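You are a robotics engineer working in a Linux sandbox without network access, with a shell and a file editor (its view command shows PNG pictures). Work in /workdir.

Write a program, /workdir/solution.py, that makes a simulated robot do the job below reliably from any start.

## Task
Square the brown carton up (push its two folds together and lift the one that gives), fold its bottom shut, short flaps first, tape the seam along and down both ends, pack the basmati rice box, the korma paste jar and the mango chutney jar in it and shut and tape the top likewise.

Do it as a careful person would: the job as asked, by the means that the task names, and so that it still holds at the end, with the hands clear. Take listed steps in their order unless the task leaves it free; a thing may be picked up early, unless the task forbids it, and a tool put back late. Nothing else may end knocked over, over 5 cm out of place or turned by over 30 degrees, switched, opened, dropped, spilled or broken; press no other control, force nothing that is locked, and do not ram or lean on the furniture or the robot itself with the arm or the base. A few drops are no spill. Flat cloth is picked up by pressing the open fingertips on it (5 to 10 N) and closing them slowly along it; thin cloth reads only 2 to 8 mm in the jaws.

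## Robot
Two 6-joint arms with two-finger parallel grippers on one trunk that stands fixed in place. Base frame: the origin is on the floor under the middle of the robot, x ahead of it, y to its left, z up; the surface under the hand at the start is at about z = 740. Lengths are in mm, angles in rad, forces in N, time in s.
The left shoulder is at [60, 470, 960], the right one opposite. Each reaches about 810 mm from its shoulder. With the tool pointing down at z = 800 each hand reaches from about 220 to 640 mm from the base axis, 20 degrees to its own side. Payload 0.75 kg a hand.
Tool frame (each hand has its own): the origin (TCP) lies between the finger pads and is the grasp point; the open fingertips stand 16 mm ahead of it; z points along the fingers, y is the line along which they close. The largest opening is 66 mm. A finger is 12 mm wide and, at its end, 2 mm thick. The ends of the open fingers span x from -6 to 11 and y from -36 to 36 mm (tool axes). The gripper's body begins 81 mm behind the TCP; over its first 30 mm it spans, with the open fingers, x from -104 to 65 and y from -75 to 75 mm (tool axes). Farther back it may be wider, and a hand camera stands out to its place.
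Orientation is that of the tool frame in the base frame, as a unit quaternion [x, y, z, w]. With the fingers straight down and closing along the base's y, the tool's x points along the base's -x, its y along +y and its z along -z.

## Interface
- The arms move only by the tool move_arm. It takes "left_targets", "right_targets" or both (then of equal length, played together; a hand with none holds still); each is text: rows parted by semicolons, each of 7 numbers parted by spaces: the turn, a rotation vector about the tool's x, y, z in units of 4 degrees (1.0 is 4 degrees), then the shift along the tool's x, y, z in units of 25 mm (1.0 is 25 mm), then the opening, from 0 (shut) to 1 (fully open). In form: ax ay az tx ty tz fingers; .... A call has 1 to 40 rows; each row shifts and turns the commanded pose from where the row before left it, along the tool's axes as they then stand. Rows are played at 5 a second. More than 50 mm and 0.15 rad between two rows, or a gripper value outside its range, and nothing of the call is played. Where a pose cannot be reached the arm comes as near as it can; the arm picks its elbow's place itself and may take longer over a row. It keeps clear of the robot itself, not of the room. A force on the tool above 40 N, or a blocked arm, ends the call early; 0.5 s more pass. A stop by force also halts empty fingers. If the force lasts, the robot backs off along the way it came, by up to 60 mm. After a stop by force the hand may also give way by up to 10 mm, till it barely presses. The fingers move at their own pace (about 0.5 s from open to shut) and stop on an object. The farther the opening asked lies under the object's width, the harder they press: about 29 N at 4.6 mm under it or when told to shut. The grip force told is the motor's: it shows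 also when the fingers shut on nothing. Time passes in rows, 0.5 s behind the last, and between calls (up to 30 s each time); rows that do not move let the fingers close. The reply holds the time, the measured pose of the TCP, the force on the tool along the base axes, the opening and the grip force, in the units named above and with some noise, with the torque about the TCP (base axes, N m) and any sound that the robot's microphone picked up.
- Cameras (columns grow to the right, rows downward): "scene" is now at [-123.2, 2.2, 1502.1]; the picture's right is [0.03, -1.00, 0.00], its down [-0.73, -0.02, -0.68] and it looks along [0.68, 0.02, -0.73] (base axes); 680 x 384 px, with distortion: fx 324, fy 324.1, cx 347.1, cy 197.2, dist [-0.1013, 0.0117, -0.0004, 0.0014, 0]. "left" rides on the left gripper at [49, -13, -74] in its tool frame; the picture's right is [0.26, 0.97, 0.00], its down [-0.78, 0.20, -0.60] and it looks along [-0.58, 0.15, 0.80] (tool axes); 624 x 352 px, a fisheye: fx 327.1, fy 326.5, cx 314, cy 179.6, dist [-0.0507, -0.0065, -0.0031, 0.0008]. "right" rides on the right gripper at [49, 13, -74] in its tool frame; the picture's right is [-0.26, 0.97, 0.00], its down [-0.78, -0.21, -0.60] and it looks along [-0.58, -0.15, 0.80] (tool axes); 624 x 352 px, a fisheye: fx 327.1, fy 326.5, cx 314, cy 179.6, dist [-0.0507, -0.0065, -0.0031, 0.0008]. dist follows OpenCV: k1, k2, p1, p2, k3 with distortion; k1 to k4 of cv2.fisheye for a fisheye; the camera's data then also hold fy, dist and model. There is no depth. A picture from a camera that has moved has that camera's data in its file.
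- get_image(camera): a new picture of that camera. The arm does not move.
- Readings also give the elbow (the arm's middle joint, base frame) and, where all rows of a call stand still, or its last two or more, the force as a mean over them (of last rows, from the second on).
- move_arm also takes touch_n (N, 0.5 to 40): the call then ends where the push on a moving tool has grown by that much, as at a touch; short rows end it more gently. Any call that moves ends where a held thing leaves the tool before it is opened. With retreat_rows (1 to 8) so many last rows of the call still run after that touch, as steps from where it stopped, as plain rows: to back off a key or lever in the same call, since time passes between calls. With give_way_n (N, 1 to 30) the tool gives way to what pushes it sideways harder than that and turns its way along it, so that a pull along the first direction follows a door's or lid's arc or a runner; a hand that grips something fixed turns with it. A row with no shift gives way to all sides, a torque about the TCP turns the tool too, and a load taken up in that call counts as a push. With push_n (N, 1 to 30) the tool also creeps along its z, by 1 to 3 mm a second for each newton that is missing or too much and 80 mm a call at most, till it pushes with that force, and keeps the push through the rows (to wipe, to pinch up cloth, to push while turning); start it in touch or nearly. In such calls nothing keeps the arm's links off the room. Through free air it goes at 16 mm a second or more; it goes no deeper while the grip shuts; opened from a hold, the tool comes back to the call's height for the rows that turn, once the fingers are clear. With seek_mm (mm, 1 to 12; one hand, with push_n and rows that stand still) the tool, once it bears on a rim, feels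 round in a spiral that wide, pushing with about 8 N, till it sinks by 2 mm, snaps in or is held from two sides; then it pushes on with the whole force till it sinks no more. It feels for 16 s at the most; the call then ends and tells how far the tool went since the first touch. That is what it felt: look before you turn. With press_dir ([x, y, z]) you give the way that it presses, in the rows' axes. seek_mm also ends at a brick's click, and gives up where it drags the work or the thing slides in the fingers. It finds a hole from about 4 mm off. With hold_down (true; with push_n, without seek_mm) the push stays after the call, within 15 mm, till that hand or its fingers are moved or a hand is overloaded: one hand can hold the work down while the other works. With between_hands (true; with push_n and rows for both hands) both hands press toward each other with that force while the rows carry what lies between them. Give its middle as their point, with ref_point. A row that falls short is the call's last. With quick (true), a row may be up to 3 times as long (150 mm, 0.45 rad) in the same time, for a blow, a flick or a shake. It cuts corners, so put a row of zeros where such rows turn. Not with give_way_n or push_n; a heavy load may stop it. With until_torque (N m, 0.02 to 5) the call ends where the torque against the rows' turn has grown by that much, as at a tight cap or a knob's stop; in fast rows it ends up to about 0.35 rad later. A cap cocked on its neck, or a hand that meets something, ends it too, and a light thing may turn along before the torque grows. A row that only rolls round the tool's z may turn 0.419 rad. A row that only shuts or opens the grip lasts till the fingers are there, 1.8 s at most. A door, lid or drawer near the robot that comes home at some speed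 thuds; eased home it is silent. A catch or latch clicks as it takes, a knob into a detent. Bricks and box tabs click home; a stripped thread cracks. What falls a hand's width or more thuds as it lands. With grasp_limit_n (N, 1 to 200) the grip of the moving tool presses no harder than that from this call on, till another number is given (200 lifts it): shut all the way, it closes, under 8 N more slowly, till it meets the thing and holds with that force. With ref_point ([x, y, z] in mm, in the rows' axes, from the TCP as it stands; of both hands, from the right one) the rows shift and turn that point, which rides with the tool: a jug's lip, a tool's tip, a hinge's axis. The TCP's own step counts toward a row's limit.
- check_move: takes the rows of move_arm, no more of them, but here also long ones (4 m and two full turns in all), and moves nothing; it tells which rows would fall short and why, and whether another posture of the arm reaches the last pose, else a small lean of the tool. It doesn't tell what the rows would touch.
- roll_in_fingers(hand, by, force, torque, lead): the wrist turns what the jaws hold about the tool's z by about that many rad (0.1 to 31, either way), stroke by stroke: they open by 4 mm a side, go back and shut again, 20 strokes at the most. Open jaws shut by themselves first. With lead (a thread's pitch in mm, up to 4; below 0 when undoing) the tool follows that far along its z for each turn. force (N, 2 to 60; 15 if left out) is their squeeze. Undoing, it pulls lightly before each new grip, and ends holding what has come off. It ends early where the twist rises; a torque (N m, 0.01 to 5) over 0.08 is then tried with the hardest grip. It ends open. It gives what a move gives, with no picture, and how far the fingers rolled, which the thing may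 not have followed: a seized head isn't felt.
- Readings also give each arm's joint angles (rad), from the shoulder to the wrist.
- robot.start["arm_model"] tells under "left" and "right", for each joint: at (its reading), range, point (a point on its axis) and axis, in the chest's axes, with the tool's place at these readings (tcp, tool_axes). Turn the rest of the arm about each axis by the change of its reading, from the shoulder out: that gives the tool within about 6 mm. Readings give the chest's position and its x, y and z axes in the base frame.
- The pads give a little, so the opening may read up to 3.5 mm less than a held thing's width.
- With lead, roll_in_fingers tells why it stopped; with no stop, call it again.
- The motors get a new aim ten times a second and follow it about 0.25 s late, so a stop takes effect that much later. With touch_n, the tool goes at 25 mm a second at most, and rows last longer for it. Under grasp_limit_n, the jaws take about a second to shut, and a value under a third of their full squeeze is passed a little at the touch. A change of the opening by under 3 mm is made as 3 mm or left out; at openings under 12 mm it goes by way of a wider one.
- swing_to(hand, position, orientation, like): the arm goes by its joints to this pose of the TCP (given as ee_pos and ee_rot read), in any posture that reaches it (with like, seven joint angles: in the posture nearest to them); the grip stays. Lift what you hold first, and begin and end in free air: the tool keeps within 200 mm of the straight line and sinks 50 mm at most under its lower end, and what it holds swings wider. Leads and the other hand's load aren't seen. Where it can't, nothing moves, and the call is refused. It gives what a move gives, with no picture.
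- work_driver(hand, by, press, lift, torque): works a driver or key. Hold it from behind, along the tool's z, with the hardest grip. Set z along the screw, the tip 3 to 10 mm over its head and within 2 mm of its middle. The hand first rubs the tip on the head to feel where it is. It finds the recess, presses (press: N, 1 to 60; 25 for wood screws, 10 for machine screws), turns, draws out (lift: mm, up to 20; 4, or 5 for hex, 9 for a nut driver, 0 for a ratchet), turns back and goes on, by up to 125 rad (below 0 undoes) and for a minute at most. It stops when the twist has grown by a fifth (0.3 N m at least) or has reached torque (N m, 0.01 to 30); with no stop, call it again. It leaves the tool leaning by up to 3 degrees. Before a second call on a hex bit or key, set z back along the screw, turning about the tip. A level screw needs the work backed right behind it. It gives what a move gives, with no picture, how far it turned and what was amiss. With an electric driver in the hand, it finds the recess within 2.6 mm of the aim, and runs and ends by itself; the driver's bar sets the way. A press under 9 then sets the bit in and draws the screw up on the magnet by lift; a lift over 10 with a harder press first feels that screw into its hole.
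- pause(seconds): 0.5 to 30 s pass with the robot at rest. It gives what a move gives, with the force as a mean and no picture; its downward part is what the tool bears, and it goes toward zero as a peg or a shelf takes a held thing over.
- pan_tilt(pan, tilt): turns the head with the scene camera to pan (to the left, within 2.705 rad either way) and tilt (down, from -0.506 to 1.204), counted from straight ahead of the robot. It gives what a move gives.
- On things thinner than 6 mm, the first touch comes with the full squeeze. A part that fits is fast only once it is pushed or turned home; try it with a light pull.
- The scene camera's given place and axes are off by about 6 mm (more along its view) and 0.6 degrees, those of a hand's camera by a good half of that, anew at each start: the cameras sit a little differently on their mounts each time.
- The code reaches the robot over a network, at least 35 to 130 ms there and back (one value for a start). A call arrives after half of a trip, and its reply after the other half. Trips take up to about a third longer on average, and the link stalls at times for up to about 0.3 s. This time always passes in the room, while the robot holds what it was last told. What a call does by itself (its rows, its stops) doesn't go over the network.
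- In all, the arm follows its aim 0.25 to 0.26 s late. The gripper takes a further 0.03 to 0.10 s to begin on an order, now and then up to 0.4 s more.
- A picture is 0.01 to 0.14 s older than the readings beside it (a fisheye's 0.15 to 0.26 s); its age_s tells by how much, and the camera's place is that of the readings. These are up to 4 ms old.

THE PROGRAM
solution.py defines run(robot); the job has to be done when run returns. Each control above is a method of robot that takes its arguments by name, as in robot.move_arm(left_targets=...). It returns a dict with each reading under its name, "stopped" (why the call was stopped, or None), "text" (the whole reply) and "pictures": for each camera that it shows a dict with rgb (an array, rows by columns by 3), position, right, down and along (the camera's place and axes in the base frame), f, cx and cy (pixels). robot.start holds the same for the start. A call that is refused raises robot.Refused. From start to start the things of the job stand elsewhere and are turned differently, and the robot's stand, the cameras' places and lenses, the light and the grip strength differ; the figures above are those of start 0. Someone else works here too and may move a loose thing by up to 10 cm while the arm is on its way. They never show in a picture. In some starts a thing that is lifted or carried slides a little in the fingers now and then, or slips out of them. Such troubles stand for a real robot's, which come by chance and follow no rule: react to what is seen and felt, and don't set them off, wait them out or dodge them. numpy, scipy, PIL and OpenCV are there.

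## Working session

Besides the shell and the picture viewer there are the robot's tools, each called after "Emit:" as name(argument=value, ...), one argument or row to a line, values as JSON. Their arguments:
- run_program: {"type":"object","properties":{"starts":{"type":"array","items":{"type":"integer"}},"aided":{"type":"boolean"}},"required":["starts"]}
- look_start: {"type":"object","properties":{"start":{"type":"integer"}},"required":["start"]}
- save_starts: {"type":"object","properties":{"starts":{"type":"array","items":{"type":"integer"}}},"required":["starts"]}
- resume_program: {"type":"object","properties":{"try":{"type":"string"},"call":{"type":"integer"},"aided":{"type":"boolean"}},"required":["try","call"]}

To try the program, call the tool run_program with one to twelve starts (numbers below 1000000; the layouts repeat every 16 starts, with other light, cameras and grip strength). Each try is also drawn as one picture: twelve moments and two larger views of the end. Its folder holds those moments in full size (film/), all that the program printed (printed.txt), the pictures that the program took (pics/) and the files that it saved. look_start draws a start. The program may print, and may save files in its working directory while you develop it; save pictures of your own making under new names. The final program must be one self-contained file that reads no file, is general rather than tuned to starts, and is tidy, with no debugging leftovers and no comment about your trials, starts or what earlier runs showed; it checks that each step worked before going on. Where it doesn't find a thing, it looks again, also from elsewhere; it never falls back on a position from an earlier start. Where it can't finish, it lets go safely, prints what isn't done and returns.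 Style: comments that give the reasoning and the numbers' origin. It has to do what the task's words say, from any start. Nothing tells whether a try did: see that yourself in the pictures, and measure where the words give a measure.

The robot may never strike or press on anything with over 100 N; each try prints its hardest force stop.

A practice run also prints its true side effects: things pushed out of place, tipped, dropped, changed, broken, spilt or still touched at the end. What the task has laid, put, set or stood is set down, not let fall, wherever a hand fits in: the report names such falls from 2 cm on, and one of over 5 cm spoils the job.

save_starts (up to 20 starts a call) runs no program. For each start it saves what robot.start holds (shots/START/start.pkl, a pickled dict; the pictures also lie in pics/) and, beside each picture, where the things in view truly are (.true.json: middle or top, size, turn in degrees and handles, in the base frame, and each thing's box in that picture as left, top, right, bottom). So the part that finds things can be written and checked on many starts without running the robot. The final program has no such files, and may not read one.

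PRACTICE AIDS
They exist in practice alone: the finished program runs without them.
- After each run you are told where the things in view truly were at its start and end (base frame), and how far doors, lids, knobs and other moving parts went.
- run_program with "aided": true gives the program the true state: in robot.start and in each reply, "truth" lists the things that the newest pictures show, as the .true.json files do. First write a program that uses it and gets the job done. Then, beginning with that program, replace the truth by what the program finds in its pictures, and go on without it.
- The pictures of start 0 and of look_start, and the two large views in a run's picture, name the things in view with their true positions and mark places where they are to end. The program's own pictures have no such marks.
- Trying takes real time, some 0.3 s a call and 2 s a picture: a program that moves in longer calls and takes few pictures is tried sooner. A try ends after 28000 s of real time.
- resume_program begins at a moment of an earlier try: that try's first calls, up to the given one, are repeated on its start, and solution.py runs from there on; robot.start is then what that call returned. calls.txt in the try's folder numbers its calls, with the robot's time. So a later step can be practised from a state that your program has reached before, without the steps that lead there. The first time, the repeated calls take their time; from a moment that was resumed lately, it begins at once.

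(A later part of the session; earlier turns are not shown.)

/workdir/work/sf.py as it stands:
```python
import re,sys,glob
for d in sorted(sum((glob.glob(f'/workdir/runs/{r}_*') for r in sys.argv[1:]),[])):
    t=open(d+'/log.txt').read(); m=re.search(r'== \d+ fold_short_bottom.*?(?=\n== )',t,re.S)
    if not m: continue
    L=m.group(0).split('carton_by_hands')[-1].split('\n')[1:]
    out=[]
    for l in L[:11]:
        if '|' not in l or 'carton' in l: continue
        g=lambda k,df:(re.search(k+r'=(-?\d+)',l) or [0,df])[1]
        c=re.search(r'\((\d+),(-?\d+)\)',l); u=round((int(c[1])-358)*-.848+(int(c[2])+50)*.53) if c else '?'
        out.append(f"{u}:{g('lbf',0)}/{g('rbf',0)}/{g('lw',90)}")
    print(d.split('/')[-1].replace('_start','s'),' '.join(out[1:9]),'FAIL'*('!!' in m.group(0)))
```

Emit:
run_program(
  starts=[43,64,72,73,74,76,77,79],
  aided=true,
)

```text
start 43: the program ran to its end; ended at 349 s after 169 calls; force stops 0; side effects: none; picture: runs/150_start43/film.png
truly, at the start (base frame, mm): brown carton middle [362.0, -162.0, 742.0], turned -69.0 degrees; basmati rice box middle [507.0, 96.0, 773.0], turned 36.0 degrees; brown carton inside top [320.0, -178.0, 818.0], turned -69.0 degrees; korma paste jar middle [386.0, 29.0, 773.0], turned -58.0 degrees; mango chutney jar middle [531.0, 242.0, 773.0], turned -148.0 degrees; lid middle [386.0, 29.0, 802.0], turned -58.0 degrees; lid middle [531.0, 242.0, 802.0], turned -148.0 degrees; gold star middle [445.0, 295.0, 777.0], turned -90.0 degrees; brown carton left bottom flap middle [270.0, -159.0, 748.0], turned to 0.0 degrees (shut 90.0, open 0.0); brown carton left wall middle [349.0, -129.0, 748.0], turned to 2.0 degrees (shut 90.0, open 0.0); brown carton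 front bottom flap middle [279.0, -194.0, 742.0], turned to 0.0 degrees (shut 90.0, open 0.0); wooden bead middle [380.0, 356.0, 752.0], turned 90.0 degrees; brown carton left top flap middle [429.0, -99.0, 748.0], turned to 0.0 degrees (shut 90.0, open 0.0); red candle middle [532.0, 323.0, 773.0], turned 90.0 degrees; wooden bead middle [442.0, 387.0, 752.0], turned 90.0 degrees; brown carton front top flap middle [445.0, -130.0, 742.0], turned to 0.0 degrees (shut 90.0, open 0.0)
truly, at the end (base frame, mm): brown carton middle [303.0, -108.0, 866.0], turned -32.0 degrees; basmati rice box middle [289.0, 236.0, 773.0], turned -89.0 degrees; brown carton inside top [344.0, -43.0, 911.0], turned -32.0 degrees; korma paste jar middle [368.0, 238.0, 773.0], turned -38.0 degrees; mango chutney jar middle [531.0, 242.0, 773.0], turned -148.0 degrees; wooden bead middle [380.0, 480.0, 752.0], turned 90.0 degrees; wooden bead middle [380.0, 418.0, 752.0], turned 90.0 degrees; wooden bead middle [380.0, 356.0, 752.0], turned 90.0 degrees; wooden bead middle [442.0, 449.0, 752.0], turned 90.0 degrees; wooden bead middle [442.0, 387.0, 752.0], turned 90.0 degrees; lid middle [368.0, 238.0, 802.0], turned -38.0 degrees; red tape gun middle [486.0, -541.0, 769.0], turned -6.0 degrees; gold star middle [445.0, 295.0, 777.0], turned -90.0 degrees; red candle middle [532.0, 458.0, 773.0], turned 90.0 degrees; white candle middle [532.0, 413.0, 773.0], turned 90.0 degrees; brown carton front bottom flap middle [303.0, -109.0, 955.0], turned to -1.4 degrees (shut 90.0, open 0.0)
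truly, parts that move: brown carton left bottom flap turns from 90 (shut) to 0 (open) degrees: 0 at the start, 0 to 150 on the way, 98.7 at the end; brown carton left wall turns from 90 (shut) to 0 (open) degrees: 2 at the start, 2 to 135 on the way, 87.4 at the end; brown carton front bottom flap turns from 90 (shut) to 0 (open) degrees: 0 at the start, -1.5 to 0.2 on the way, -1.4 at the end; brown carton left top flap turns from 90 (shut) to 0 (open) degrees: 0 at the start, -0.2 to 0 on the way, -0.2 at the end; brown carton front top flap turns from 90 (shut) to 0 (open) degrees: 0 at the start, -1.8 to 5 on the way, 1.5 at the end; brown carton back bottom flap turns from 90 (shut) to 0 (open) degrees: 0 at the start, -3.4 to 0.8 on the way, -1.4 at the end; brown carton back wall turns from 90 (shut) to 0 (open) degrees: 178 at the start, 45 to 178 on the way, 92.6 at the end; brown carton back top flap turns from 90 (shut) to 0 (open) degrees: 0 at the start, -1.5 to 5.6 on the way, 0.8 at the end

start 64: the program ran to its end; ended at 401 s after 196 calls; force stops 0; side effects: none; picture: runs/150_start64/film.png
truly, at the start (base frame, mm): basmati rice box middle [599.0, 146.0, 773.0], turned 169.0 degrees; brown carton inside top [360.0, -138.0, 818.0], turned -99.0 degrees; korma paste jar middle [384.0, 104.0, 773.0], turned -155.0 degrees; mango chutney jar middle [480.0, 38.0, 773.0], turned 110.0 degrees; brown carton back wall middle [380.0, -293.0, 751.0], turned to 178.0 degrees (shut 90.0, open 0.0); brown carton back top flap middle [468.0, -308.0, 751.0], turned to 0.0 degrees (shut 90.0, open 0.0); brown carton back bottom flap middle [293.0, -279.0, 751.0], turned to 0.0 degrees (shut 90.0, open 0.0); lid middle [384.0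, 104.0, 802.0], turned -155.0 degrees; brown carton left wall middle [410.0, -111.0, 748.0], turned to 2.0 degrees (shut 90.0, open 0.0); brown carton front top flap middle [492.0, -160.0, 742.0], turned to 0.0 degrees (shut 90.0, open 0.0); brown carton front bottom flap middle [317.0, -131.0, 742.0], turned to 0.0 degrees (shut 90.0, open 0.0); brown carton left top flap middle [494.0, -125.0, 748.0], turned to 0.0 degrees (shut 90.0, open 0.0); brown carton left bottom flap middle [326.0, -97.0, 748.0], turned to 0.0 degrees (shut 90.0, open 0.0); lid middle [480.0, 38.0, 802.0], turned 110.0 degrees; carton leaflet middle [699.0, -169.0, 873.0], turned -84.0 degrees; red tape gun middle [438.0, -523.0, 769.0], turned 1.0 degrees
truly, at the end (base frame, mm): brown carton middle [300.0, -113.0, 866.0], turned -31.0 degrees; basmati rice box middle [281.0, 228.0, 773.0], turned 90.0 degrees; brown carton inside top [339.0, -47.0, 911.0], turned -31.0 degrees; korma paste jar middle [364.0, 224.0, 773.0], turned -144.0 degrees; mango chutney jar middle [477.0, 183.0, 773.0], turned 125.0 degrees; wooden bead middle [380.0, 480.0, 752.0], turned 90.0 degrees; wooden bead middle [380.0, 418.0, 752.0], turned 90.0 degrees; wooden bead middle [380.0, 356.0, 752.0], turned 90.0 degrees; wooden bead middle [442.0, 449.0, 752.0], turned 90.0 degrees; red tape gun middle [438.0, -523.0, 769.0], turned 1.0 degrees; wooden bead middle [442.0, 387.0, 752.0], turned 90.0 degrees; lid middle [364.0, 224.0, 802.0], turned -144.0 degrees; brown carton front bottom flap middle [300.0, -114.0, 955.0], turned to -1.4 degrees (shut 90.0, open 0.0); gold star middle [445.0, 295.0, 777.0], turned -90.0 degrees; red candle middle [532.0, 458.0, 773.0], turned 90.0 degrees; white candle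 middle [532.0, 413.0, 773.0], turned 90.0 degrees
truly, parts that move: brown carton back wall turns from 90 (shut) to 0 (open) degrees: 178 at the start, 45 to 178 on the way, 91 at the end; brown carton back top flap turns from 90 (shut) to 0 (open) degrees: 0 at the start, -1.2 to 5.9 on the way, 1.3 at the end; brown carton back bottom flap turns from 90 (shut) to 0 (open) degrees: 0 at the start, -2.7 to 0 on the way, -1.5 at the end; brown carton left wall turns from 90 (shut) to 0 (open) degrees: 2 at the start, 2 to 135 on the way, 89 at the end; brown carton front top flap turns from 90 (shut) to 0 (open) degrees: 0 at the start, -2.7 to 2.6 on the way, 1.1 at the end; brown carton front bottom flap turns from 90 (shut) to 0 (open) degrees: 0 at the start, -1.4 to 0.3 on the way, -1.4 at the end; brown carton left top flap turns from 90 (shut) to 0 (open) degrees: 0 at the start, -0.8 to 0 on the way, -0.7 at the end; brown carton left bottom flap turns from 90 (shut) to 0 (open) degrees: 0 at the start, 0 to 149.4 on the way, 90.5 at the end

start 72: the program ran to its end; ended at 422 s after 214 calls; force stops 0; side effects: none; picture: runs/150_start72/film.png
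truly, at the start (base frame, mm): basmati rice box middle [599.0, 126.0, 773.0], turned 9.0 degrees; brown carton inside top [396.0, -111.0, 818.0], turned -117.0 degrees; korma paste jar middle [477.0, 81.0, 773.0], turned 10.0 degrees; mango chutney jar middle [314.0, 87.0, 773.0], turned -32.0 degrees; lid middle [314.0, 87.0, 802.0], turned -32.0 degrees; brown carton front bottom flap middle [357.0, -90.0, 742.0], turned to 0.0 degrees (shut 90.0, open 0.0); lid middle [477.0, 81.0, 802.0], turned 10.0 degrees; brown carton left bottom flap middle [376.0, -61.0, 748.0], turned to 0.0 degrees (shut 90.0, open 0.0); brown carton back bottom flap middle [288.0, -224.0, 751.0], turned to 0.0 degrees (shut 90.0, open 0.0); brown carton left wall middle [452.0, -100.0, 748.0], turned to 2.0 degrees (shut 90.0, open 0.0); brown carton back wall middle [367.0, -264.0, 751.0], turned to 178.0 degrees (shut 90.0, open 0.0); gold star middle [445.0, 295.0, 777.0], turned -90.0 degrees; brown carton left top flap middle [527.0, -139.0, 748.0], turned to 0.0 degrees (shut 90.0, open 0.0); brown carton front top flap middle [515.0, -172.0, 742.0], turned to 0.0 degrees (shut 90.0, open 0.0); brown carton back top flap middle [446.0, -305.0, 751.0], turned to 0.0 degrees (shut 90.0, open 0.0); wooden bead middle [380.0, 356.0, 752.0], turned 90.0 degrees
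truly, at the end (base frame, mm): brown carton middle [316.0, -120.0, 866.0], turned -30.0 degrees; basmati rice box middle [292.0, 225.0, 773.0], turned -91.0 degrees; brown carton inside top [354.0, -53.0, 911.0], turned -30.0 degrees; korma paste jar middle [493.0, 187.0, 773.0], turned 14.0 degrees; mango chutney jar middle [378.0, 220.0, 773.0], turned -17.0 degrees; wooden bead middle [380.0, 480.0, 752.0], turned 90.0 degrees; wooden bead middle [380.0, 418.0, 752.0], turned 90.0 degrees; wooden bead middle [380.0, 356.0, 752.0], turned 90.0 degrees; red tape gun middle [438.0, -500.0, 769.0], turned 15.0 degrees; wooden bead middle [442.0, 449.0, 752.0], turned 90.0 degrees; wooden bead middle [442.0, 387.0, 752.0], turned 90.0 degrees; lid middle [378.0, 220.0, 802.0], turned -17.0 degrees; gold star middle [445.0, 295.0, 777.0], turned -90.0 degrees; red candle middle [532.0, 458.0, 773.0], turned 90.0 degrees; white candle middle [532.0, 413.0, 773.0], turned 90.0 degrees; brown carton front bottom flap middle [316.0, -120.0, 955.0], turned to -0.5 degrees (shut 90.0, open 0.0)
truly, parts that move: brown carton front bottom flap turns from 90 (shut) to 0 (open) degrees: 0 at the start, -0.5 to 0.1 on the way, -0.5 at the end; brown carton left bottom flap turns from 90 (shut) to 0 (open) degrees: 0 at the start, -0.7 to 149.7 on the way, 90.8 at the end; brown carton back bottom flap turns from 90 (shut) to 0 (open) degrees: 0 at the start, -2.6 to 0 on the way, -1.4 at the end; brown carton left wall turns from 90 (shut) to 0 (open) degrees: 2 at the start, 2 to 135 on the way, 91 at the end; brown carton back wall turns from 90 (shut) to 0 (open) degrees: 178 at the start, 45 to 178 on the way, 89 at the end; brown carton left top flap turns from 90 (shut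) to 0 (open) degrees: 0 at the start, -1 to 0 on the way, -1 at the end; brown carton front top flap turns from 90 (shut) to 0 (open) degrees: 0 at the start, -2.2 to 2.6 on the way, 0.8 at the end; brown carton back top flap turns from 90 (shut) to 0 (open) degrees: 0 at the start, -0.1 to 4 on the way, 0.6 at the end

start 73: the program ran to its end; ended at 430 s after 212 calls; force stops 0; side effects: none; picture: runs/150_start73/film.png
truly, at the start (base frame, mm): basmati rice box middle [588.0, 188.0, 773.0], turned -128.0 degrees; brown carton inside top [424.0, -82.0, 818.0], turned -109.0 degrees; korma paste jar middle [471.0, 200.0, 773.0], turned 116.0 degrees; mango chutney jar middle [387.0, 139.0, 773.0], turned -82.0 degrees; lid middle [387.0, 139.0, 802.0], turned -82.0 degrees; lid middle [471.0, 200.0, 802.0], turned 116.0 degrees; brown carton back bottom flap middle [333.0, -209.0, 751.0], turned to 0.0 degrees (shut 90.0, open 0.0); brown carton front bottom flap middle [382.0, -67.0, 742.0], turned to 0.0 degrees (shut 90.0, open 0.0); brown carton left bottom flap middle [398.0, -35.0, 748.0], turned to 0.0 degrees (shut 90.0, open 0.0); brown carton back wall middle [417.0, -238.0, 751.0], turned to 178.0 degrees (shut 90.0, open 0.0); brown carton left wall middle [478.0, -63.0, 748.0], turned to 2.0 degrees (shut 90.0, open 0.0); brown carton back top flap middle [501.0, -267.0, 751.0], turned to 0.0 degrees (shut 90.0, open 0.0); gold star middle [445.0, 395.0, 777.0], turned -90.0 degrees; brown carton front top flap middle [550.0, -126.0, 742.0], turned to 0.0 degrees (shut 90.0, open 0.0); brown carton left top flap middle [558.0, -91.0, 748.0], turned to 0.0 degrees (shut 90.0, open 0.0); wooden bead middle [380.0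, 456.0, 752.0], turned 90.0 degrees
truly, at the end (base frame, mm): brown carton middle [302.0, -114.0, 866.0], turned -34.0 degrees; basmati rice box middle [283.0, 232.0, 773.0], turned 91.0 degrees; brown carton inside top [345.0, -50.0, 911.0], turned -34.0 degrees; korma paste jar middle [515.0, 226.0, 773.0], turned 121.0 degrees; mango chutney jar middle [365.0, 222.0, 773.0], turned -76.0 degrees; wooden bead middle [380.0, 456.0, 752.0], turned 90.0 degrees; wooden bead middle [380.0, 518.0, 752.0], turned 90.0 degrees; gold star middle [445.0, 395.0, 777.0], turned -90.0 degrees; red tape gun middle [447.0, -453.0, 769.0], turned 15.0 degrees; wooden bead middle [380.0, 580.0, 752.0], turned 90.0 degrees; wooden bead middle [442.0, 487.0, 752.0], turned 90.0 degrees; wooden bead middle [442.0, 549.0, 752.0], turned 90.0 degrees; lid middle [365.0, 222.0, 802.0], turned -76.0 degrees; brown carton front bottom flap middle [302.0, -115.0, 955.0], turned to -1.2 degrees (shut 90.0, open 0.0); white candle middle [532.0, 468.0, 773.0], turned 90.0 degrees; white candle middle [532.0, 513.0, 773.0], turned 90.0 degrees
truly, parts that move: brown carton back bottom flap turns from 90 (shut) to 0 (open) degrees: 0 at the start, -3.6 to 0.1 on the way, -1.2 at the end; brown carton front bottom flap turns from 90 (shut) to 0 (open) degrees: 0 at the start, -1.2 to 0.7 on the way, -1.2 at the end; brown carton left bottom flap turns from 90 (shut) to 0 (open) degrees: 0 at the start, 0 to 150 on the way, 95.7 at the end; brown carton back wall turns from 90 (shut) to 0 (open) degrees: 178 at the start, 45 to 178 on the way, 92.6 at the end; brown carton left wall turns from 90 (shut) to 0 (open) degrees: 2 at the start, 2 to 135 on the way, 87.4 at the end; brown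 carton back top flap turns from 90 (shut) to 0 (open) degrees: 0 at the start, -0.6 to 7.3 on the way, 1 at the end; brown carton front top flap turns from 90 (shut) to 0 (open) degrees: 0 at the start, -1.8 to 2.9 on the way, 1.4 at the end; brown carton left top flap turns from 90 (shut) to 0 (open) degrees: 0 at the start, -0.4 to 0 on the way, -0.3 at the end

start 74: the program ran to its end; ended at 325 s after 147 calls; force stops 0; side effects: none; picture: runs/150_start74/film.png
truly, at the start (base frame, mm): brown carton middle [445.0, -55.0, 742.0], turned -90.0 degrees; basmati rice box middle [572.0, 280.0, 773.0], turned 40.0 degrees; brown carton inside top [400.0, -55.0, 818.0], turned -90.0 degrees; korma paste jar middle [610.0, 165.0, 773.0], turned 123.0 degrees; mango chutney jar middle [447.0, 241.0, 773.0], turned -113.0 degrees; lid middle [447.0, 241.0, 802.0], turned -113.0 degrees; brown carton front bottom flap middle [356.0, -55.0, 742.0], turned to 0.0 degrees (shut 90.0, open 0.0); brown carton left bottom flap middle [360.0, -20.0, 748.0], turned to 0.0 degrees (shut 90.0, open 0.0); gold star middle [445.0, 395.0, 777.0], turned -90.0 degrees; brown carton left wall middle [445.0, -20.0, 748.0], turned to 2.0 degrees (shut 90.0, open 0.0); brown carton back bottom flap middle [356.0, -205.0, 751.0], turned to 0.0 degrees (shut 90.0, open 0.0); brown carton back wall middle [445.0, -205.0, 751.0], turned to 178.0 degrees (shut 90.0, open 0.0); red candle middle [532.0, 423.0, 773.0], turned 90.0 degrees; wooden bead middle [380.0, 456.0, 752.0], turned 90.0 degrees; brown carton left top flap middle [530.0, -20.0, 748.0], turned to 0.0 degrees (shut 90.0, open 0.0); brown carton front top flap middle [534.0, -55.0, 742.0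], turned to 0.0 degrees (shut 90.0, open 0.0)
truly, at the end (base frame, mm): brown carton middle [313.0, -112.0, 866.0], turned -29.0 degrees; basmati rice box middle [572.0, 280.0, 773.0], turned 40.0 degrees; brown carton inside top [350.0, -45.0, 911.0], turned -29.0 degrees; korma paste jar middle [329.0, 221.0, 773.0], turned 50.0 degrees; mango chutney jar middle [448.0, 248.0, 773.0], turned -116.0 degrees; wooden bead middle [380.0, 456.0, 752.0], turned 90.0 degrees; wooden bead middle [380.0, 518.0, 752.0], turned 90.0 degrees; gold star middle [445.0, 395.0, 777.0], turned -90.0 degrees; wooden bead middle [380.0, 580.0, 752.0], turned 90.0 degrees; wooden bead middle [442.0, 487.0, 752.0], turned 90.0 degrees; red tape gun middle [454.0, -471.0, 769.0], turned 10.0 degrees; wooden bead middle [442.0, 549.0, 752.0], turned 90.0 degrees; lid middle [329.0, 221.0, 802.0], turned 50.0 degrees; lid middle [448.0, 248.0, 802.0], turned -116.0 degrees; white candle middle [532.0, 468.0, 773.0], turned 90.0 degrees; brown carton front bottom flap middle [313.0, -112.0, 955.0], turned to -0.5 degrees (shut 90.0, open 0.0)
truly, parts that move: brown carton front bottom flap turns from 90 (shut) to 0 (open) degrees: 0 at the start, -0.5 to 0.3 on the way, -0.5 at the end; brown carton left bottom flap turns from 90 (shut) to 0 (open) degrees: 0 at the start, 0 to 150.3 on the way, 91.2 at the end; brown carton left wall turns from 90 (shut) to 0 (open) degrees: 2 at the start, 2 to 135 on the way, 88.6 at the end; brown carton back bottom flap turns from 90 (shut) to 0 (open) degrees: 0 at the start, -2.6 to 0 on the way, -0.6 at the end; brown carton back wall turns from 90 (shut) to 0 (open) degrees: 178 at the start, 45 to 178 on the way, 91.4 at the end; brown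 carton left top flap turns from 90 (shut) to 0 (open) degrees: 0 at the start, -1.5 to 0 on the way, -1.3 at the end; brown carton front top flap turns from 90 (shut) to 0 (open) degrees: 0 at the start, -2.4 to 2.3 on the way, 1.4 at the end; brown carton back top flap turns from 90 (shut) to 0 (open) degrees: 0 at the start, -1.6 to 7.4 on the way, 0.8 at the end

start 76: the program ran to its end; ended at 342 s after 164 calls; force stops 0; side effects: none; picture: runs/150_start76/film.png
truly, at the start (base frame, mm): brown carton middle [445.0, -205.0, 742.0], turned -90.0 degrees; basmati rice box middle [308.0, 101.0, 773.0], turned 82.0 degrees; brown carton inside top [400.0, -205.0, 818.0], turned -90.0 degrees; korma paste jar middle [505.0, 160.0, 773.0], turned 32.0 degrees; mango chutney jar middle [455.0, 0.0, 773.0], turned -84.0 degrees; lid middle [455.0, 0.0, 802.0], turned -84.0 degrees; lid middle [505.0, 160.0, 802.0], turned 32.0 degrees; brown carton left bottom flap middle [360.0, -170.0, 748.0], turned to 0.0 degrees (shut 90.0, open 0.0); brown carton front bottom flap middle [356.0, -205.0, 742.0], turned to 0.0 degrees (shut 90.0, open 0.0); gold star middle [445.0, 245.0, 777.0], turned -90.0 degrees; brown carton left wall middle [445.0, -170.0, 748.0], turned to 2.0 degrees (shut 90.0, open 0.0); brown carton back bottom flap middle [356.0, -355.0, 751.0], turned to 0.0 degrees (shut 90.0, open 0.0); wooden bead middle [380.0, 306.0, 752.0], turned 90.0 degrees; brown carton back wall middle [445.0, -355.0, 751.0], turned to 178.0 degrees (shut 90.0, open 0.0); brown carton left top flap middle [530.0, -170.0, 748.0], turned to 0.0 degrees (shut 90.0, open 0.0); brown carton front top flap middle [534.0, -205.0, 742.0],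 turned to 0.0 degrees (shut 90.0, open 0.0)
truly, at the end (base frame, mm): brown carton middle [308.0, -120.0, 866.0], turned -28.0 degrees; basmati rice box middle [323.0, 243.0, 773.0], turned 134.0 degrees; brown carton inside top [344.0, -52.0, 911.0], turned -28.0 degrees; korma paste jar middle [505.0, 160.0, 773.0], turned 32.0 degrees; mango chutney jar middle [297.0, 374.0, 773.0], turned -3.0 degrees; lid middle [297.0, 374.0, 802.0], turned -3.0 degrees; wooden bead middle [380.0, 430.0, 752.0], turned 90.0 degrees; wooden bead middle [380.0, 368.0, 752.0], turned 90.0 degrees; wooden bead middle [442.0, 399.0, 752.0], turned 90.0 degrees; wooden bead middle [380.0, 306.0, 752.0], turned 90.0 degrees; wooden bead middle [442.0, 337.0, 752.0], turned 90.0 degrees; brown carton front bottom flap middle [308.0, -120.0, 955.0], turned to 0.0 degrees (shut 90.0, open 0.0); red tape gun middle [454.0, -621.0, 769.0], turned 10.0 degrees; red candle middle [532.0, 408.0, 773.0], turned 90.0 degrees; red tree stand middle [485.0, 610.0, 855.0], turned -90.0 degrees; white candle middle [532.0, 363.0, 773.0], turned 90.0 degrees
truly, parts that move: brown carton left bottom flap turns from 90 (shut) to 0 (open) degrees: 0 at the start, 0 to 149.3 on the way, 96 at the end; brown carton front bottom flap turns from 90 (shut) to 0 (open) degrees: 0 at the start, 0 to 0.1 on the way, 0 at the end; brown carton left wall turns from 90 (shut) to 0 (open) degrees: 2 at the start, 2 to 135 on the way, 87.4 at the end; brown carton back bottom flap turns from 90 (shut) to 0 (open) degrees: 0 at the start, -3.1 to 1.1 on the way, -1 at the end; brown carton back wall turns from 90 (shut) to 0 (open) degrees: 178 at the start, 45 to 178 on the way, 92.6 at the end; brown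 carton left top flap turns from 90 (shut) to 0 (open) degrees: 0 at the start, -1.5 to 0 on the way, -1.4 at the end; brown carton front top flap turns from 90 (shut) to 0 (open) degrees: 0 at the start, -2 to 2.3 on the way, 1.6 at the end; brown carton back top flap turns from 90 (shut) to 0 (open) degrees: 0 at the start, -0.6 to 9.8 on the way, 0.9 at the end

start 77: the program ran to its end; ended at 300 s after 141 calls; force stops 0; side effects: none; picture: runs/150_start77/film.png
truly, at the start (base frame, mm): brown carton middle [445.0, -55.0, 742.0], turned -90.0 degrees; basmati rice box middle [524.0, 259.0, 773.0], turned -13.0 degrees; brown carton inside top [400.0, -55.0, 818.0], turned -90.0 degrees; korma paste jar middle [334.0, 209.0, 773.0], turned 10.0 degrees; mango chutney jar middle [411.0, 149.0, 773.0], turned 101.0 degrees; brown carton left bottom flap middle [360.0, -20.0, 748.0], turned to 0.0 degrees (shut 90.0, open 0.0); brown carton front bottom flap middle [356.0, -55.0, 742.0], turned to 0.0 degrees (shut 90.0, open 0.0); brown carton left wall middle [445.0, -20.0, 748.0], turned to 2.0 degrees (shut 90.0, open 0.0); lid middle [334.0, 209.0, 802.0], turned 10.0 degrees; lid middle [411.0, 149.0, 802.0], turned 101.0 degrees; gold star middle [445.0, 395.0, 777.0], turned -90.0 degrees; brown carton back bottom flap middle [356.0, -205.0, 751.0], turned to 0.0 degrees (shut 90.0, open 0.0); brown carton back wall middle [445.0, -205.0, 751.0], turned to 178.0 degrees (shut 90.0, open 0.0); red candle middle [532.0, 423.0, 773.0], turned 90.0 degrees; brown carton left top flap middle [530.0, -20.0, 748.0], turned to 0.0 degrees (shut 90.0, open 0.0); brown carton front top flap middle [534.0, -55.0, 742.0], turned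 to 0.0 degrees (shut 90.0, open 0.0)
truly, at the end (base frame, mm): brown carton middle [303.0, -115.0, 866.0], turned -31.0 degrees; basmati rice box middle [524.0, 259.0, 773.0], turned -13.0 degrees; brown carton inside top [342.0, -49.0, 911.0], turned -31.0 degrees; korma paste jar middle [334.0, 209.0, 773.0], turned 10.0 degrees; mango chutney jar middle [419.0, 309.0, 773.0], turned 116.0 degrees; wooden bead middle [380.0, 456.0, 752.0], turned 90.0 degrees; wooden bead middle [380.0, 518.0, 752.0], turned 90.0 degrees; lid middle [419.0, 309.0, 802.0], turned 116.0 degrees; gold star middle [445.0, 395.0, 777.0], turned -90.0 degrees; wooden bead middle [380.0, 580.0, 752.0], turned 90.0 degrees; wooden bead middle [442.0, 487.0, 752.0], turned 90.0 degrees; red tape gun middle [454.0, -471.0, 769.0], turned 10.0 degrees; wooden bead middle [442.0, 549.0, 752.0], turned 90.0 degrees; lid middle [334.0, 209.0, 802.0], turned 10.0 degrees; brown carton front bottom flap middle [303.0, -116.0, 955.0], turned to -1.4 degrees (shut 90.0, open 0.0); white candle middle [532.0, 468.0, 773.0], turned 90.0 degrees
truly, parts that move: brown carton left bottom flap turns from 90 (shut) to 0 (open) degrees: 0 at the start, -0.2 to 153.6 on the way, 93.5 at the end; brown carton front bottom flap turns from 90 (shut) to 0 (open) degrees: 0 at the start, -1.5 to 0.2 on the way, -1.4 at the end; brown carton left wall turns from 90 (shut) to 0 (open) degrees: 2 at the start, 2 to 135 on the way, 88.4 at the end; brown carton back bottom flap turns from 90 (shut) to 0 (open) degrees: 0 at the start, -3.3 to 0 on the way, -1.4 at the end; brown carton back wall turns from 90 (shut) to 0 (open) degrees: 178 at the start, 45 to 178 on the way, 91.6 at the end; brown carton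 left top flap turns from 90 (shut) to 0 (open) degrees: 0 at the start, -0.5 to 0 on the way, -0.5 at the end; brown carton front top flap turns from 90 (shut) to 0 (open) degrees: 0 at the start, -2.6 to 2.5 on the way, 1.5 at the end; brown carton back top flap turns from 90 (shut) to 0 (open) degrees: 0 at the start, -1 to 7.4 on the way, 1.3 at the end

start 79: the program ran to its end; ended at 364 s after 187 calls; force stops 0; side effects: none; picture: runs/150_start79/film.png
truly, at the start (base frame, mm): brown carton middle [437.0, -145.0, 742.0], turned -89.0 degrees; basmati rice box middle [556.0, 176.0, 773.0], turned -138.0 degrees; brown carton inside top [392.0, -146.0, 818.0], turned -89.0 degrees; korma paste jar middle [387.0, 24.0, 773.0], turned 79.0 degrees; mango chutney jar middle [299.0, 35.0, 773.0], turned 11.0 degrees; lid middle [299.0, 35.0, 802.0], turned 11.0 degrees; lid middle [387.0, 24.0, 802.0], turned 79.0 degrees; brown carton left bottom flap middle [352.0, -111.0, 748.0], turned to 0.0 degrees (shut 90.0, open 0.0); gold star middle [445.0, 245.0, 777.0], turned -90.0 degrees; brown carton front bottom flap middle [348.0, -146.0, 742.0], turned to 0.0 degrees (shut 90.0, open 0.0); brown carton left wall middle [436.0, -110.0, 748.0], turned to 2.0 degrees (shut 90.0, open 0.0); brown carton back bottom flap middle [350.0, -296.0, 751.0], turned to 0.0 degrees (shut 90.0, open 0.0); wooden bead middle [380.0, 306.0, 752.0], turned 90.0 degrees; brown carton back wall middle [439.0, -295.0, 751.0], turned to 178.0 degrees (shut 90.0, open 0.0); red candle middle [532.0, 273.0, 773.0], turned 90.0 degrees; wooden bead middle [442.0, 337.0, 752.0], turned 90.0 degrees
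truly, at the end (base frame, mm): brown carton middle [303.0, -116.0, 866.0], turned -29.0 degrees; basmati rice box middle [512.0, 182.0, 773.0], turned 179.0 degrees; brown carton inside top [341.0, -49.0, 911.0], turned -29.0 degrees; korma paste jar middle [283.0, 199.0, 773.0], turned 84.0 degrees; mango chutney jar middle [363.0, 222.0, 773.0], turned 35.0 degrees; wooden bead middle [380.0, 430.0, 752.0], turned 90.0 degrees; wooden bead middle [380.0, 368.0, 752.0], turned 90.0 degrees; wooden bead middle [442.0, 399.0, 752.0], turned 90.0 degrees; wooden bead middle [380.0, 306.0, 752.0], turned 90.0 degrees; lid middle [363.0, 222.0, 802.0], turned 35.0 degrees; wooden bead middle [442.0, 337.0, 752.0], turned 90.0 degrees; brown carton front bottom flap middle [303.0, -117.0, 955.0], turned to -1.4 degrees (shut 90.0, open 0.0); lid middle [283.0, 199.0, 802.0], turned 84.0 degrees; red candle middle [532.0, 408.0, 773.0], turned 90.0 degrees; red tree stand middle [485.0, 610.0, 855.0], turned -90.0 degrees; white candle middle [532.0, 363.0, 773.0], turned 90.0 degrees
truly, parts that move: brown carton left bottom flap turns from 90 (shut) to 0 (open) degrees: 0 at the start, 0 to 150.2 on the way, 91 at the end; brown carton front bottom flap turns from 90 (shut) to 0 (open) degrees: 0 at the start, -1.4 to 0.1 on the way, -1.4 at the end; brown carton left wall turns from 90 (shut) to 0 (open) degrees: 2 at the start, 2 to 135 on the way, 88.9 at the end; brown carton back bottom flap turns from 90 (shut) to 0 (open) degrees: 0 at the start, -2.7 to 0 on the way, -1.4 at the end; brown carton back wall turns from 90 (shut) to 0 (open) degrees: 178 at the start, 45 to 178 on the way, 91.1 at the end; brown carton left top flap turns from 90 (shut) to 0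 (open) degrees: 0 at the start, -0.6 to 0 on the way, -0.6 at the end; brown carton front top flap turns from 90 (shut) to 0 (open) degrees: 0 at the start, -2.7 to 2.4 on the way, 1.4 at the end; brown carton back top flap turns from 90 (shut) to 0 (open) degrees: 0 at the start, -1.7 to 6.4 on the way, 1.1 at the end
```

```bash
cd /workdir; ./st | cut -c1-200; sed -i 's/L\[:9\]/L[:11]/; s/out\[1:7\]/out[1:9]/' work/sf.py; python3 work/sf.py 150
```

```text
## 150_start43 1:calibrate 2:room 3:room 4:fetch 5:open_up 6:stand_up 7:short enough 
## 150_start64 1:calibrate 2:room 3:room 4:room 5:fetch 6:fetch 7:open_up 8:stand_up 9:short enough 
   [40] carton EYE-OFF [  30.8 -148.8] 80.9
## 150_start72 1:calibrate 2:room 3:room 4:room 5:fetch 6:fetch 7:fetch 8:open_up 9:stand_up 10:short enough 
## 150_start73 1:calibrate 2:room 3:room 4:fetch 5:room 6:fetch 7:fetch 8:open_up 9:stand_up 10:short enough 
## 150_start74 1:calibrate 2:room 3:fetch 4:open_up 5:stand_up 6:short enough 
## 150_start76 1:calibrate 2:room 3:room 4:fetch 5:open_up 6:stand_up 7:short enough 
## 150_start77 1:calibrate 2:room 3:fetch 4:open_up 5:stand_up 6:short enough 
## 150_start79 1:calibrate 2:room 3:room 4:room 5:fetch 6:open_up 7:stand_up 8:short enough 
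150s43 5:9/56/91 2:5/71/92 21:2/66/88 21:0/66/88 21:0/66/88 21:0/66/88 13:62/68/87 13:99/114/89 
150s64 13:6/54/90 10:3/68/90 28:2/65/88 28:0/65/88 28:0/65/88 28:0/65/88 21:62/66/87 22:96/116/89 
150s72 -1:3/61/89 -1:2/72/89 5:0/72/87 5:0/72/87 5:0/72/87 5:0/72/87 2:58/72/87 1:95/111/88 
150s73 9:8/56/90 6:5/72/90 25:3/68/88 25:0/68/88 25:0/68/88 26:0/68/88 17:63/69/87 18:96/113/89 
150s74 2:6/59/92 0:2/73/92 17:0/71/87 17:0/71/87 17:0/71/87 17:0/71/87 9:65/72/87 10:102/116/89 
150s76 2:3/62/90 1:0/75/92 10:0/76/87 10:0/76/87 10:0/76/87 10:0/76/87 2:58/77/87 0:99/107/88 
150s77 9:7/52/90 8:5/70/91 26:2/63/89 26:0/63/89 26:0/63/89 26:0/63/89 19:62/64/87 24:97/118/89 
150s79 10:5/55/89 9:4/69/89 27:0/66/88 27:0/66/88 27:0/66/88 27:0/66/88 19:64/68/87 21:97/118/89 
```

```bash
cd /workdir && W=170 ./sl 77 6 6 150 | tail -17 | head -13; sed -n 1,143p src/d3_carton.py
```

```text
 [127] r [408 -76 967] e[18 -16 -4] F[-2 -10 2] w50.5 | (345,-53) 58 t2 btf=3 ftf=2 lbf=7 rbf=52
 [128] r [409 -74 954] e[18 -16 -2] F[3 -5 6] w48.1 | (346,-54) 57 t1 btf=3 ftf=2 lbf=5 lw=91 rbf=70
 [129] l [256 6 965] e[-1 1 -4] F[0 1 4] w39.7 | (330,-45) 59 lbf=2 lw=89 rbf=63
 [130] l [256 5 1028] e[-1 0 -9] F[-5 12 -5] w39.7 | (330,-45) 59 lw=89 rbf=63
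 [131] l [180 141 1029] e[0 -1 -8] F[1 -9 2] | (330,-45) 59 lw=89 rbf=63
 [132] l [215 38 987] e[-3 -1 -5] F[-1 0 4] | (330,-45) 59 lw=89 rbf=63
 [133] l [290 -10 960] e[-12 1 -8] F[-7 12 1] | (336,-49) 57 ftf=2 lbf=62 lw=87 rbf=64
 [134] l [301 -20 922] e[-4 -1 -2] F[0 -2 6] | r [397 -82 908] e[-5 2 -13] F[11 11 3] | (332,-47) 59 ftf=2 lbf=97 lw=89 rbf=118
 [135] l [286 17 874] e[29 7 -8] F[21 -24 -2] | r [411 -81 884] e[-41 39 2] F[-20 0 9] | (341,-35) 57 btf=7 ftf=-3 lbf=151 lw=94 rbf=149
 [137] l [294 -10 931] e[-2 3 -25] F[1 -3 -6] | r [410 -93 938] e[-2 -2 -17] F[-3 -2 -3] | (344,-50) 59 lbf=94 lw=88
 [138] l [248 85 1026] e[0 0 -11] F[4 -10 2] | r [337 -171 1025] e[0 1 -12] F[10 8 1] | (344,-50) 59 lbf=94 lw=88
 [139] l [302 470 1056] e[54 384 19] F[7 -1 2] | 
 [140] r [302 -469 1056] e[-35 -298 19] F[6 1 2] | 


def panels(carton):
    """Corners of the four walls and the eight flaps, in the carton's frame as (u, w, z). Each starts with its hinge."""
    to_back, to_top, height = {LYING: (Z, Y, CARD + HALF_SHORT * sin(carton.shear)),
                               BOTTOM_UP: (Y, -Z, FLAP + HALF_WALL), ON_SIDE: (-Z, -Y, HALF_SHORT + CARD),
                               UPRIGHT: (-Y, Z, HALF_WALL + CARD / 2)}[carton.stance]
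    across = to_back * sin(carton.shear) - X * cos(carton.shear)
    to_left = X * sin(carton.shear) + to_back * cos(carton.shear)
    middle = (TABLE + height) * Z - (carton.stance == LYING) * HALF_SHORT * cos(carton.shear) * X
    sides = [(s * HALF_LONG * X, s * to_left, HALF_SHORT * across, HALF_WALL - SHORT_DROP) for s in (1, -1)]
    sides += [(s * HALF_SHORT * across, s * to_back, HALF_LONG * X, HALF_WALL) for s in (-1, 1)]

    def panel(start, half, length):
        return [start - half, start + half, start + half + length, start - half + length]

    walls = [panel(middle + at + CARD * out - HALF_WALL * to_top, half + CARD * unit(half) * sin(carton.shear),
                   2 * HALF_WALL * to_top) for at, out, half, _ in sides]
    flaps = [panel(middle + at + CARD * (1 - abs(sin(angle)) / 2) * out + end * hinge * to_top, half,
                   FLAP * (end * to_top * cos(angle) - out * sin(angle)))
             for (at, out, half, hinge), end, angle in zip(sides * 2, [-1] * 4 + [1] * 4, carton.flaps)]
    return np.array(walls + flaps)


def outline(carton, eye, step=12):
    """Points on the carton's edges that the eye sees, in its frame, with their tangents and weights."""
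    quads = panels(carton)
    lines = [(wall[i], wall[(i + 1) % 4], 1) for wall in quads[:2] for i in (1, 3)]
    for k, (flap, angle) in enumerate(zip(quads[4:], carton.flaps)):
        # A crease that is hardly bent hardly shows, and tape hides the edges of a shut long flap.
        lines.append((*quads[k % 4].reshape(2, 2, 3)[k // 4], np.clip(abs(angle) / 25, 0.1, 1)))
        if k % 4 < 2 or angle < 88:
            lines += [(flap[i], flap[(i + 1) % 4], 1) for i in (1, 2, 3)]
    rows = []
    for a, b, weight in lines:
        count = round(norm(b - a) / step)
        t = (np.arange(count)[:, None] + 0.5) / count
        rows.append(np.hstack([a + t * (b - a), np.tile([*unit(b - a), weight], (count, 1))]))
    rows = np.vstack(rows)
    # A point is hidden if its line of sight passes through a panel, which is tested in the panel's own axes.
    own = np.stack([quads[:, 1] - quads[:, 0], quads[:, 3] - quads[:, 0]], 1)
    sizes = np.linalg.norm(own, axis=-1)
    own = own / sizes[..., None]
    own = np.concatenate([own, np.cross(own[:, :1], own[:, 1:])], 1)
    start = np.einsum("kij,nkj->nki", own, rows[:, None, :3] - quads[:, 0])
    sight = carton.frame.local(eye) - rows[:, :3]
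    sight = np.einsum("kij,nj->nki", own, sight / np.linalg.norm(sight, axis=1, keepdims=True))
    way = -start[..., 2] / (sight[..., 2] + 1e-9)
    hit = (start + way[..., None] * sight)[..., :2]
    rows = rows[~((way > 4) & (hit > 2).all(-1) & (hit < sizes - 2).all(-1)).any(1)]
    return rows[:, :3], rows[:, 3:6], rows[:, 6]


def match(edges, carton, places, field, step=12):
    """How well the carton fits the picture at each of some places."""
    points, tangents, weights = outline(carton, edges.view.eye, step)
    # A wide search tries 35000 places, which at one go would take gigabytes.
    return np.concatenate([edges.support(placed(points, some), turned(tangents, some), field) @ weights * step
                           for some in np.array_split(places, 1 + len(places) // 500)])


def around(frame, mm, degrees, counts):
    return lattice((*frame.c[:2], frame.psi, 0), (mm, mm, degrees, 0), (counts[0], *counts, 0))


def refined(edges, carton, shears):
    """The best fit near a rough one, by ever finer grids; gives its score, too."""
    for mm, field in ((10, edges.coarse), (5, edges.fine), (2.5, edges.fine), (1.2, edges.fine)):
        options = []
        for shear in {np.clip(carton.shear + mm * k, *shears) for k in (-0.4, -0.2, 0, 0.2, 0.4)}:
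            places = around(carton.frame, mm, 0.35 * mm, (2, 2))
            scores = match(edges, carton._replace(shear=shear), places, field)
            options.append((scores.max(), shear, places[scores.argmax()]))
        score, shear, (x, y, psi, _) = max(options, key=lambda option: option[0])
        carton = carton._replace(frame=Frame((x, y), psi), shear=shear)
    return score, carton


def fit_flaps(edges, carton, ranges):
    """Turns each flap within its range to where the picture fits best; a flap that doesn't show stays as expected."""
    place = around(carton.frame, 0, 0, (0, 0))
    for k, (least, most) in reversed(ranges.items()):
        angles = np.arange(least, most + 1, 4)
        options = [carton._replace(flaps=(*carton.flaps[:k], angle, *carton.flaps[k + 1:])) for angle in angles]
        scores = [match(edges, option, place, edges.fine, 8)[0] for option in options]
        carton = options[np.argmax(scores - np.minimum(abs(angles - carton.flaps[k]) / 2, 20))]
    return carton


def search(edges, guess, mm, degrees, shears):
    """The best fit within so many mm and degrees of the guess, its shear within a range; gives its score, too."""
    places = around(guess.frame, mm, degrees, (int(np.ceil(mm / 9)), int(np.ceil(degrees / 4))))
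    found = []
    for shear in np.linspace(*shears, 1 + int(np.ptp(shears) / 5)):
        scores = match(edges, guess._replace(shear=shear), places, edges.coarse, 20)
        found += [(scores[i], shear, places[i]) for i in np.argsort(-scores)[:20]]
    starts = []
    for _, shear, (x, y, psi, _) in sorted(found, key=lambda option: -option[0]):
        frame = Frame((x, y), psi)
        if len(starts) < 4 and not any(frame.near(other.frame, 15, 6) and abs(shear - other.shear) < 8 for other in starts):
            starts.append(guess._replace(frame=frame, shear=shear))
    return max((refined(edges, start, shears) for start in starts), key=lambda option: option[0])


def located(edges, guess, mm, degrees):
    """The carton near the guess, or within so many mm and degrees of it if it clearly fits better there."""
    if max(guess.flaps[:2]) > 50:
        shears = 90, 90
    elif guess.shear < 5:
        shears = 2, 2
    else:
        shears = max(2, guess.shear - 20), guess.shear + 20
    score, carton = search(edges, guess, 27, 8, shears)
    if mm:
        _, far = search(edges, guess, mm, degrees, shears if degrees > 30 else (carton.shear,) * 2)
        far_score, far = refined(edges, far, shears)
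        if far_score > 1.1 * score + 15:
            return far_score, far
    return score, carton


def offset_in(view, carton):
    """How far from its known place a hand's camera sees the carton."""
    edges, known = Edges(view), (*carton.frame.c[:2], carton.frame.psi, 0)
    _, place = climb(lambda places: match(edges, carton, places, edges.coarse, 6),
                     lattice(known, (28, 28, 0, 12), (7, 7, 0, 2)), (3, 3, 2, 4), 2)
    return (place - known)[[0, 1, 3]]


def tape_down(view, carton, end):
    """How far the tape runs down an end wall (1: left, -1: right), as a strip more vivid than the card beside it."""
    w, depth = np.meshgrid(np.arange(-60, 61, 2), np.arange(14, 70, 2))
    wall = carton.frame.at(end * (HALF_LONG + CARD), w[..., None], HINGE[carton.stance] - depth[..., None])
    vivid = view.sample(tints(view), wall).sum(-1)
    taped = (vivid > np.percentile(vivid, 30, axis=1, keepdims=True) + 0.13).sum(1) >= 15
    return 12 + 2 * int(np.cumprod(taped).sum()) if taped[0] else 0


def tape_along(view, carton):
    """The share of the seam that has tape on both its sides."""
    u, w = np.meshgrid(np.linspace(-100, 100, 41), (-4, 4), indexing="ij")
    seam = carton.frame.at(u[..., None], w[..., None], HINGE[carton.stance] + 2)
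    return (view.sample(coloured(tints(view), ORANGE), seam).min(-1) > 0.4).mean()
```

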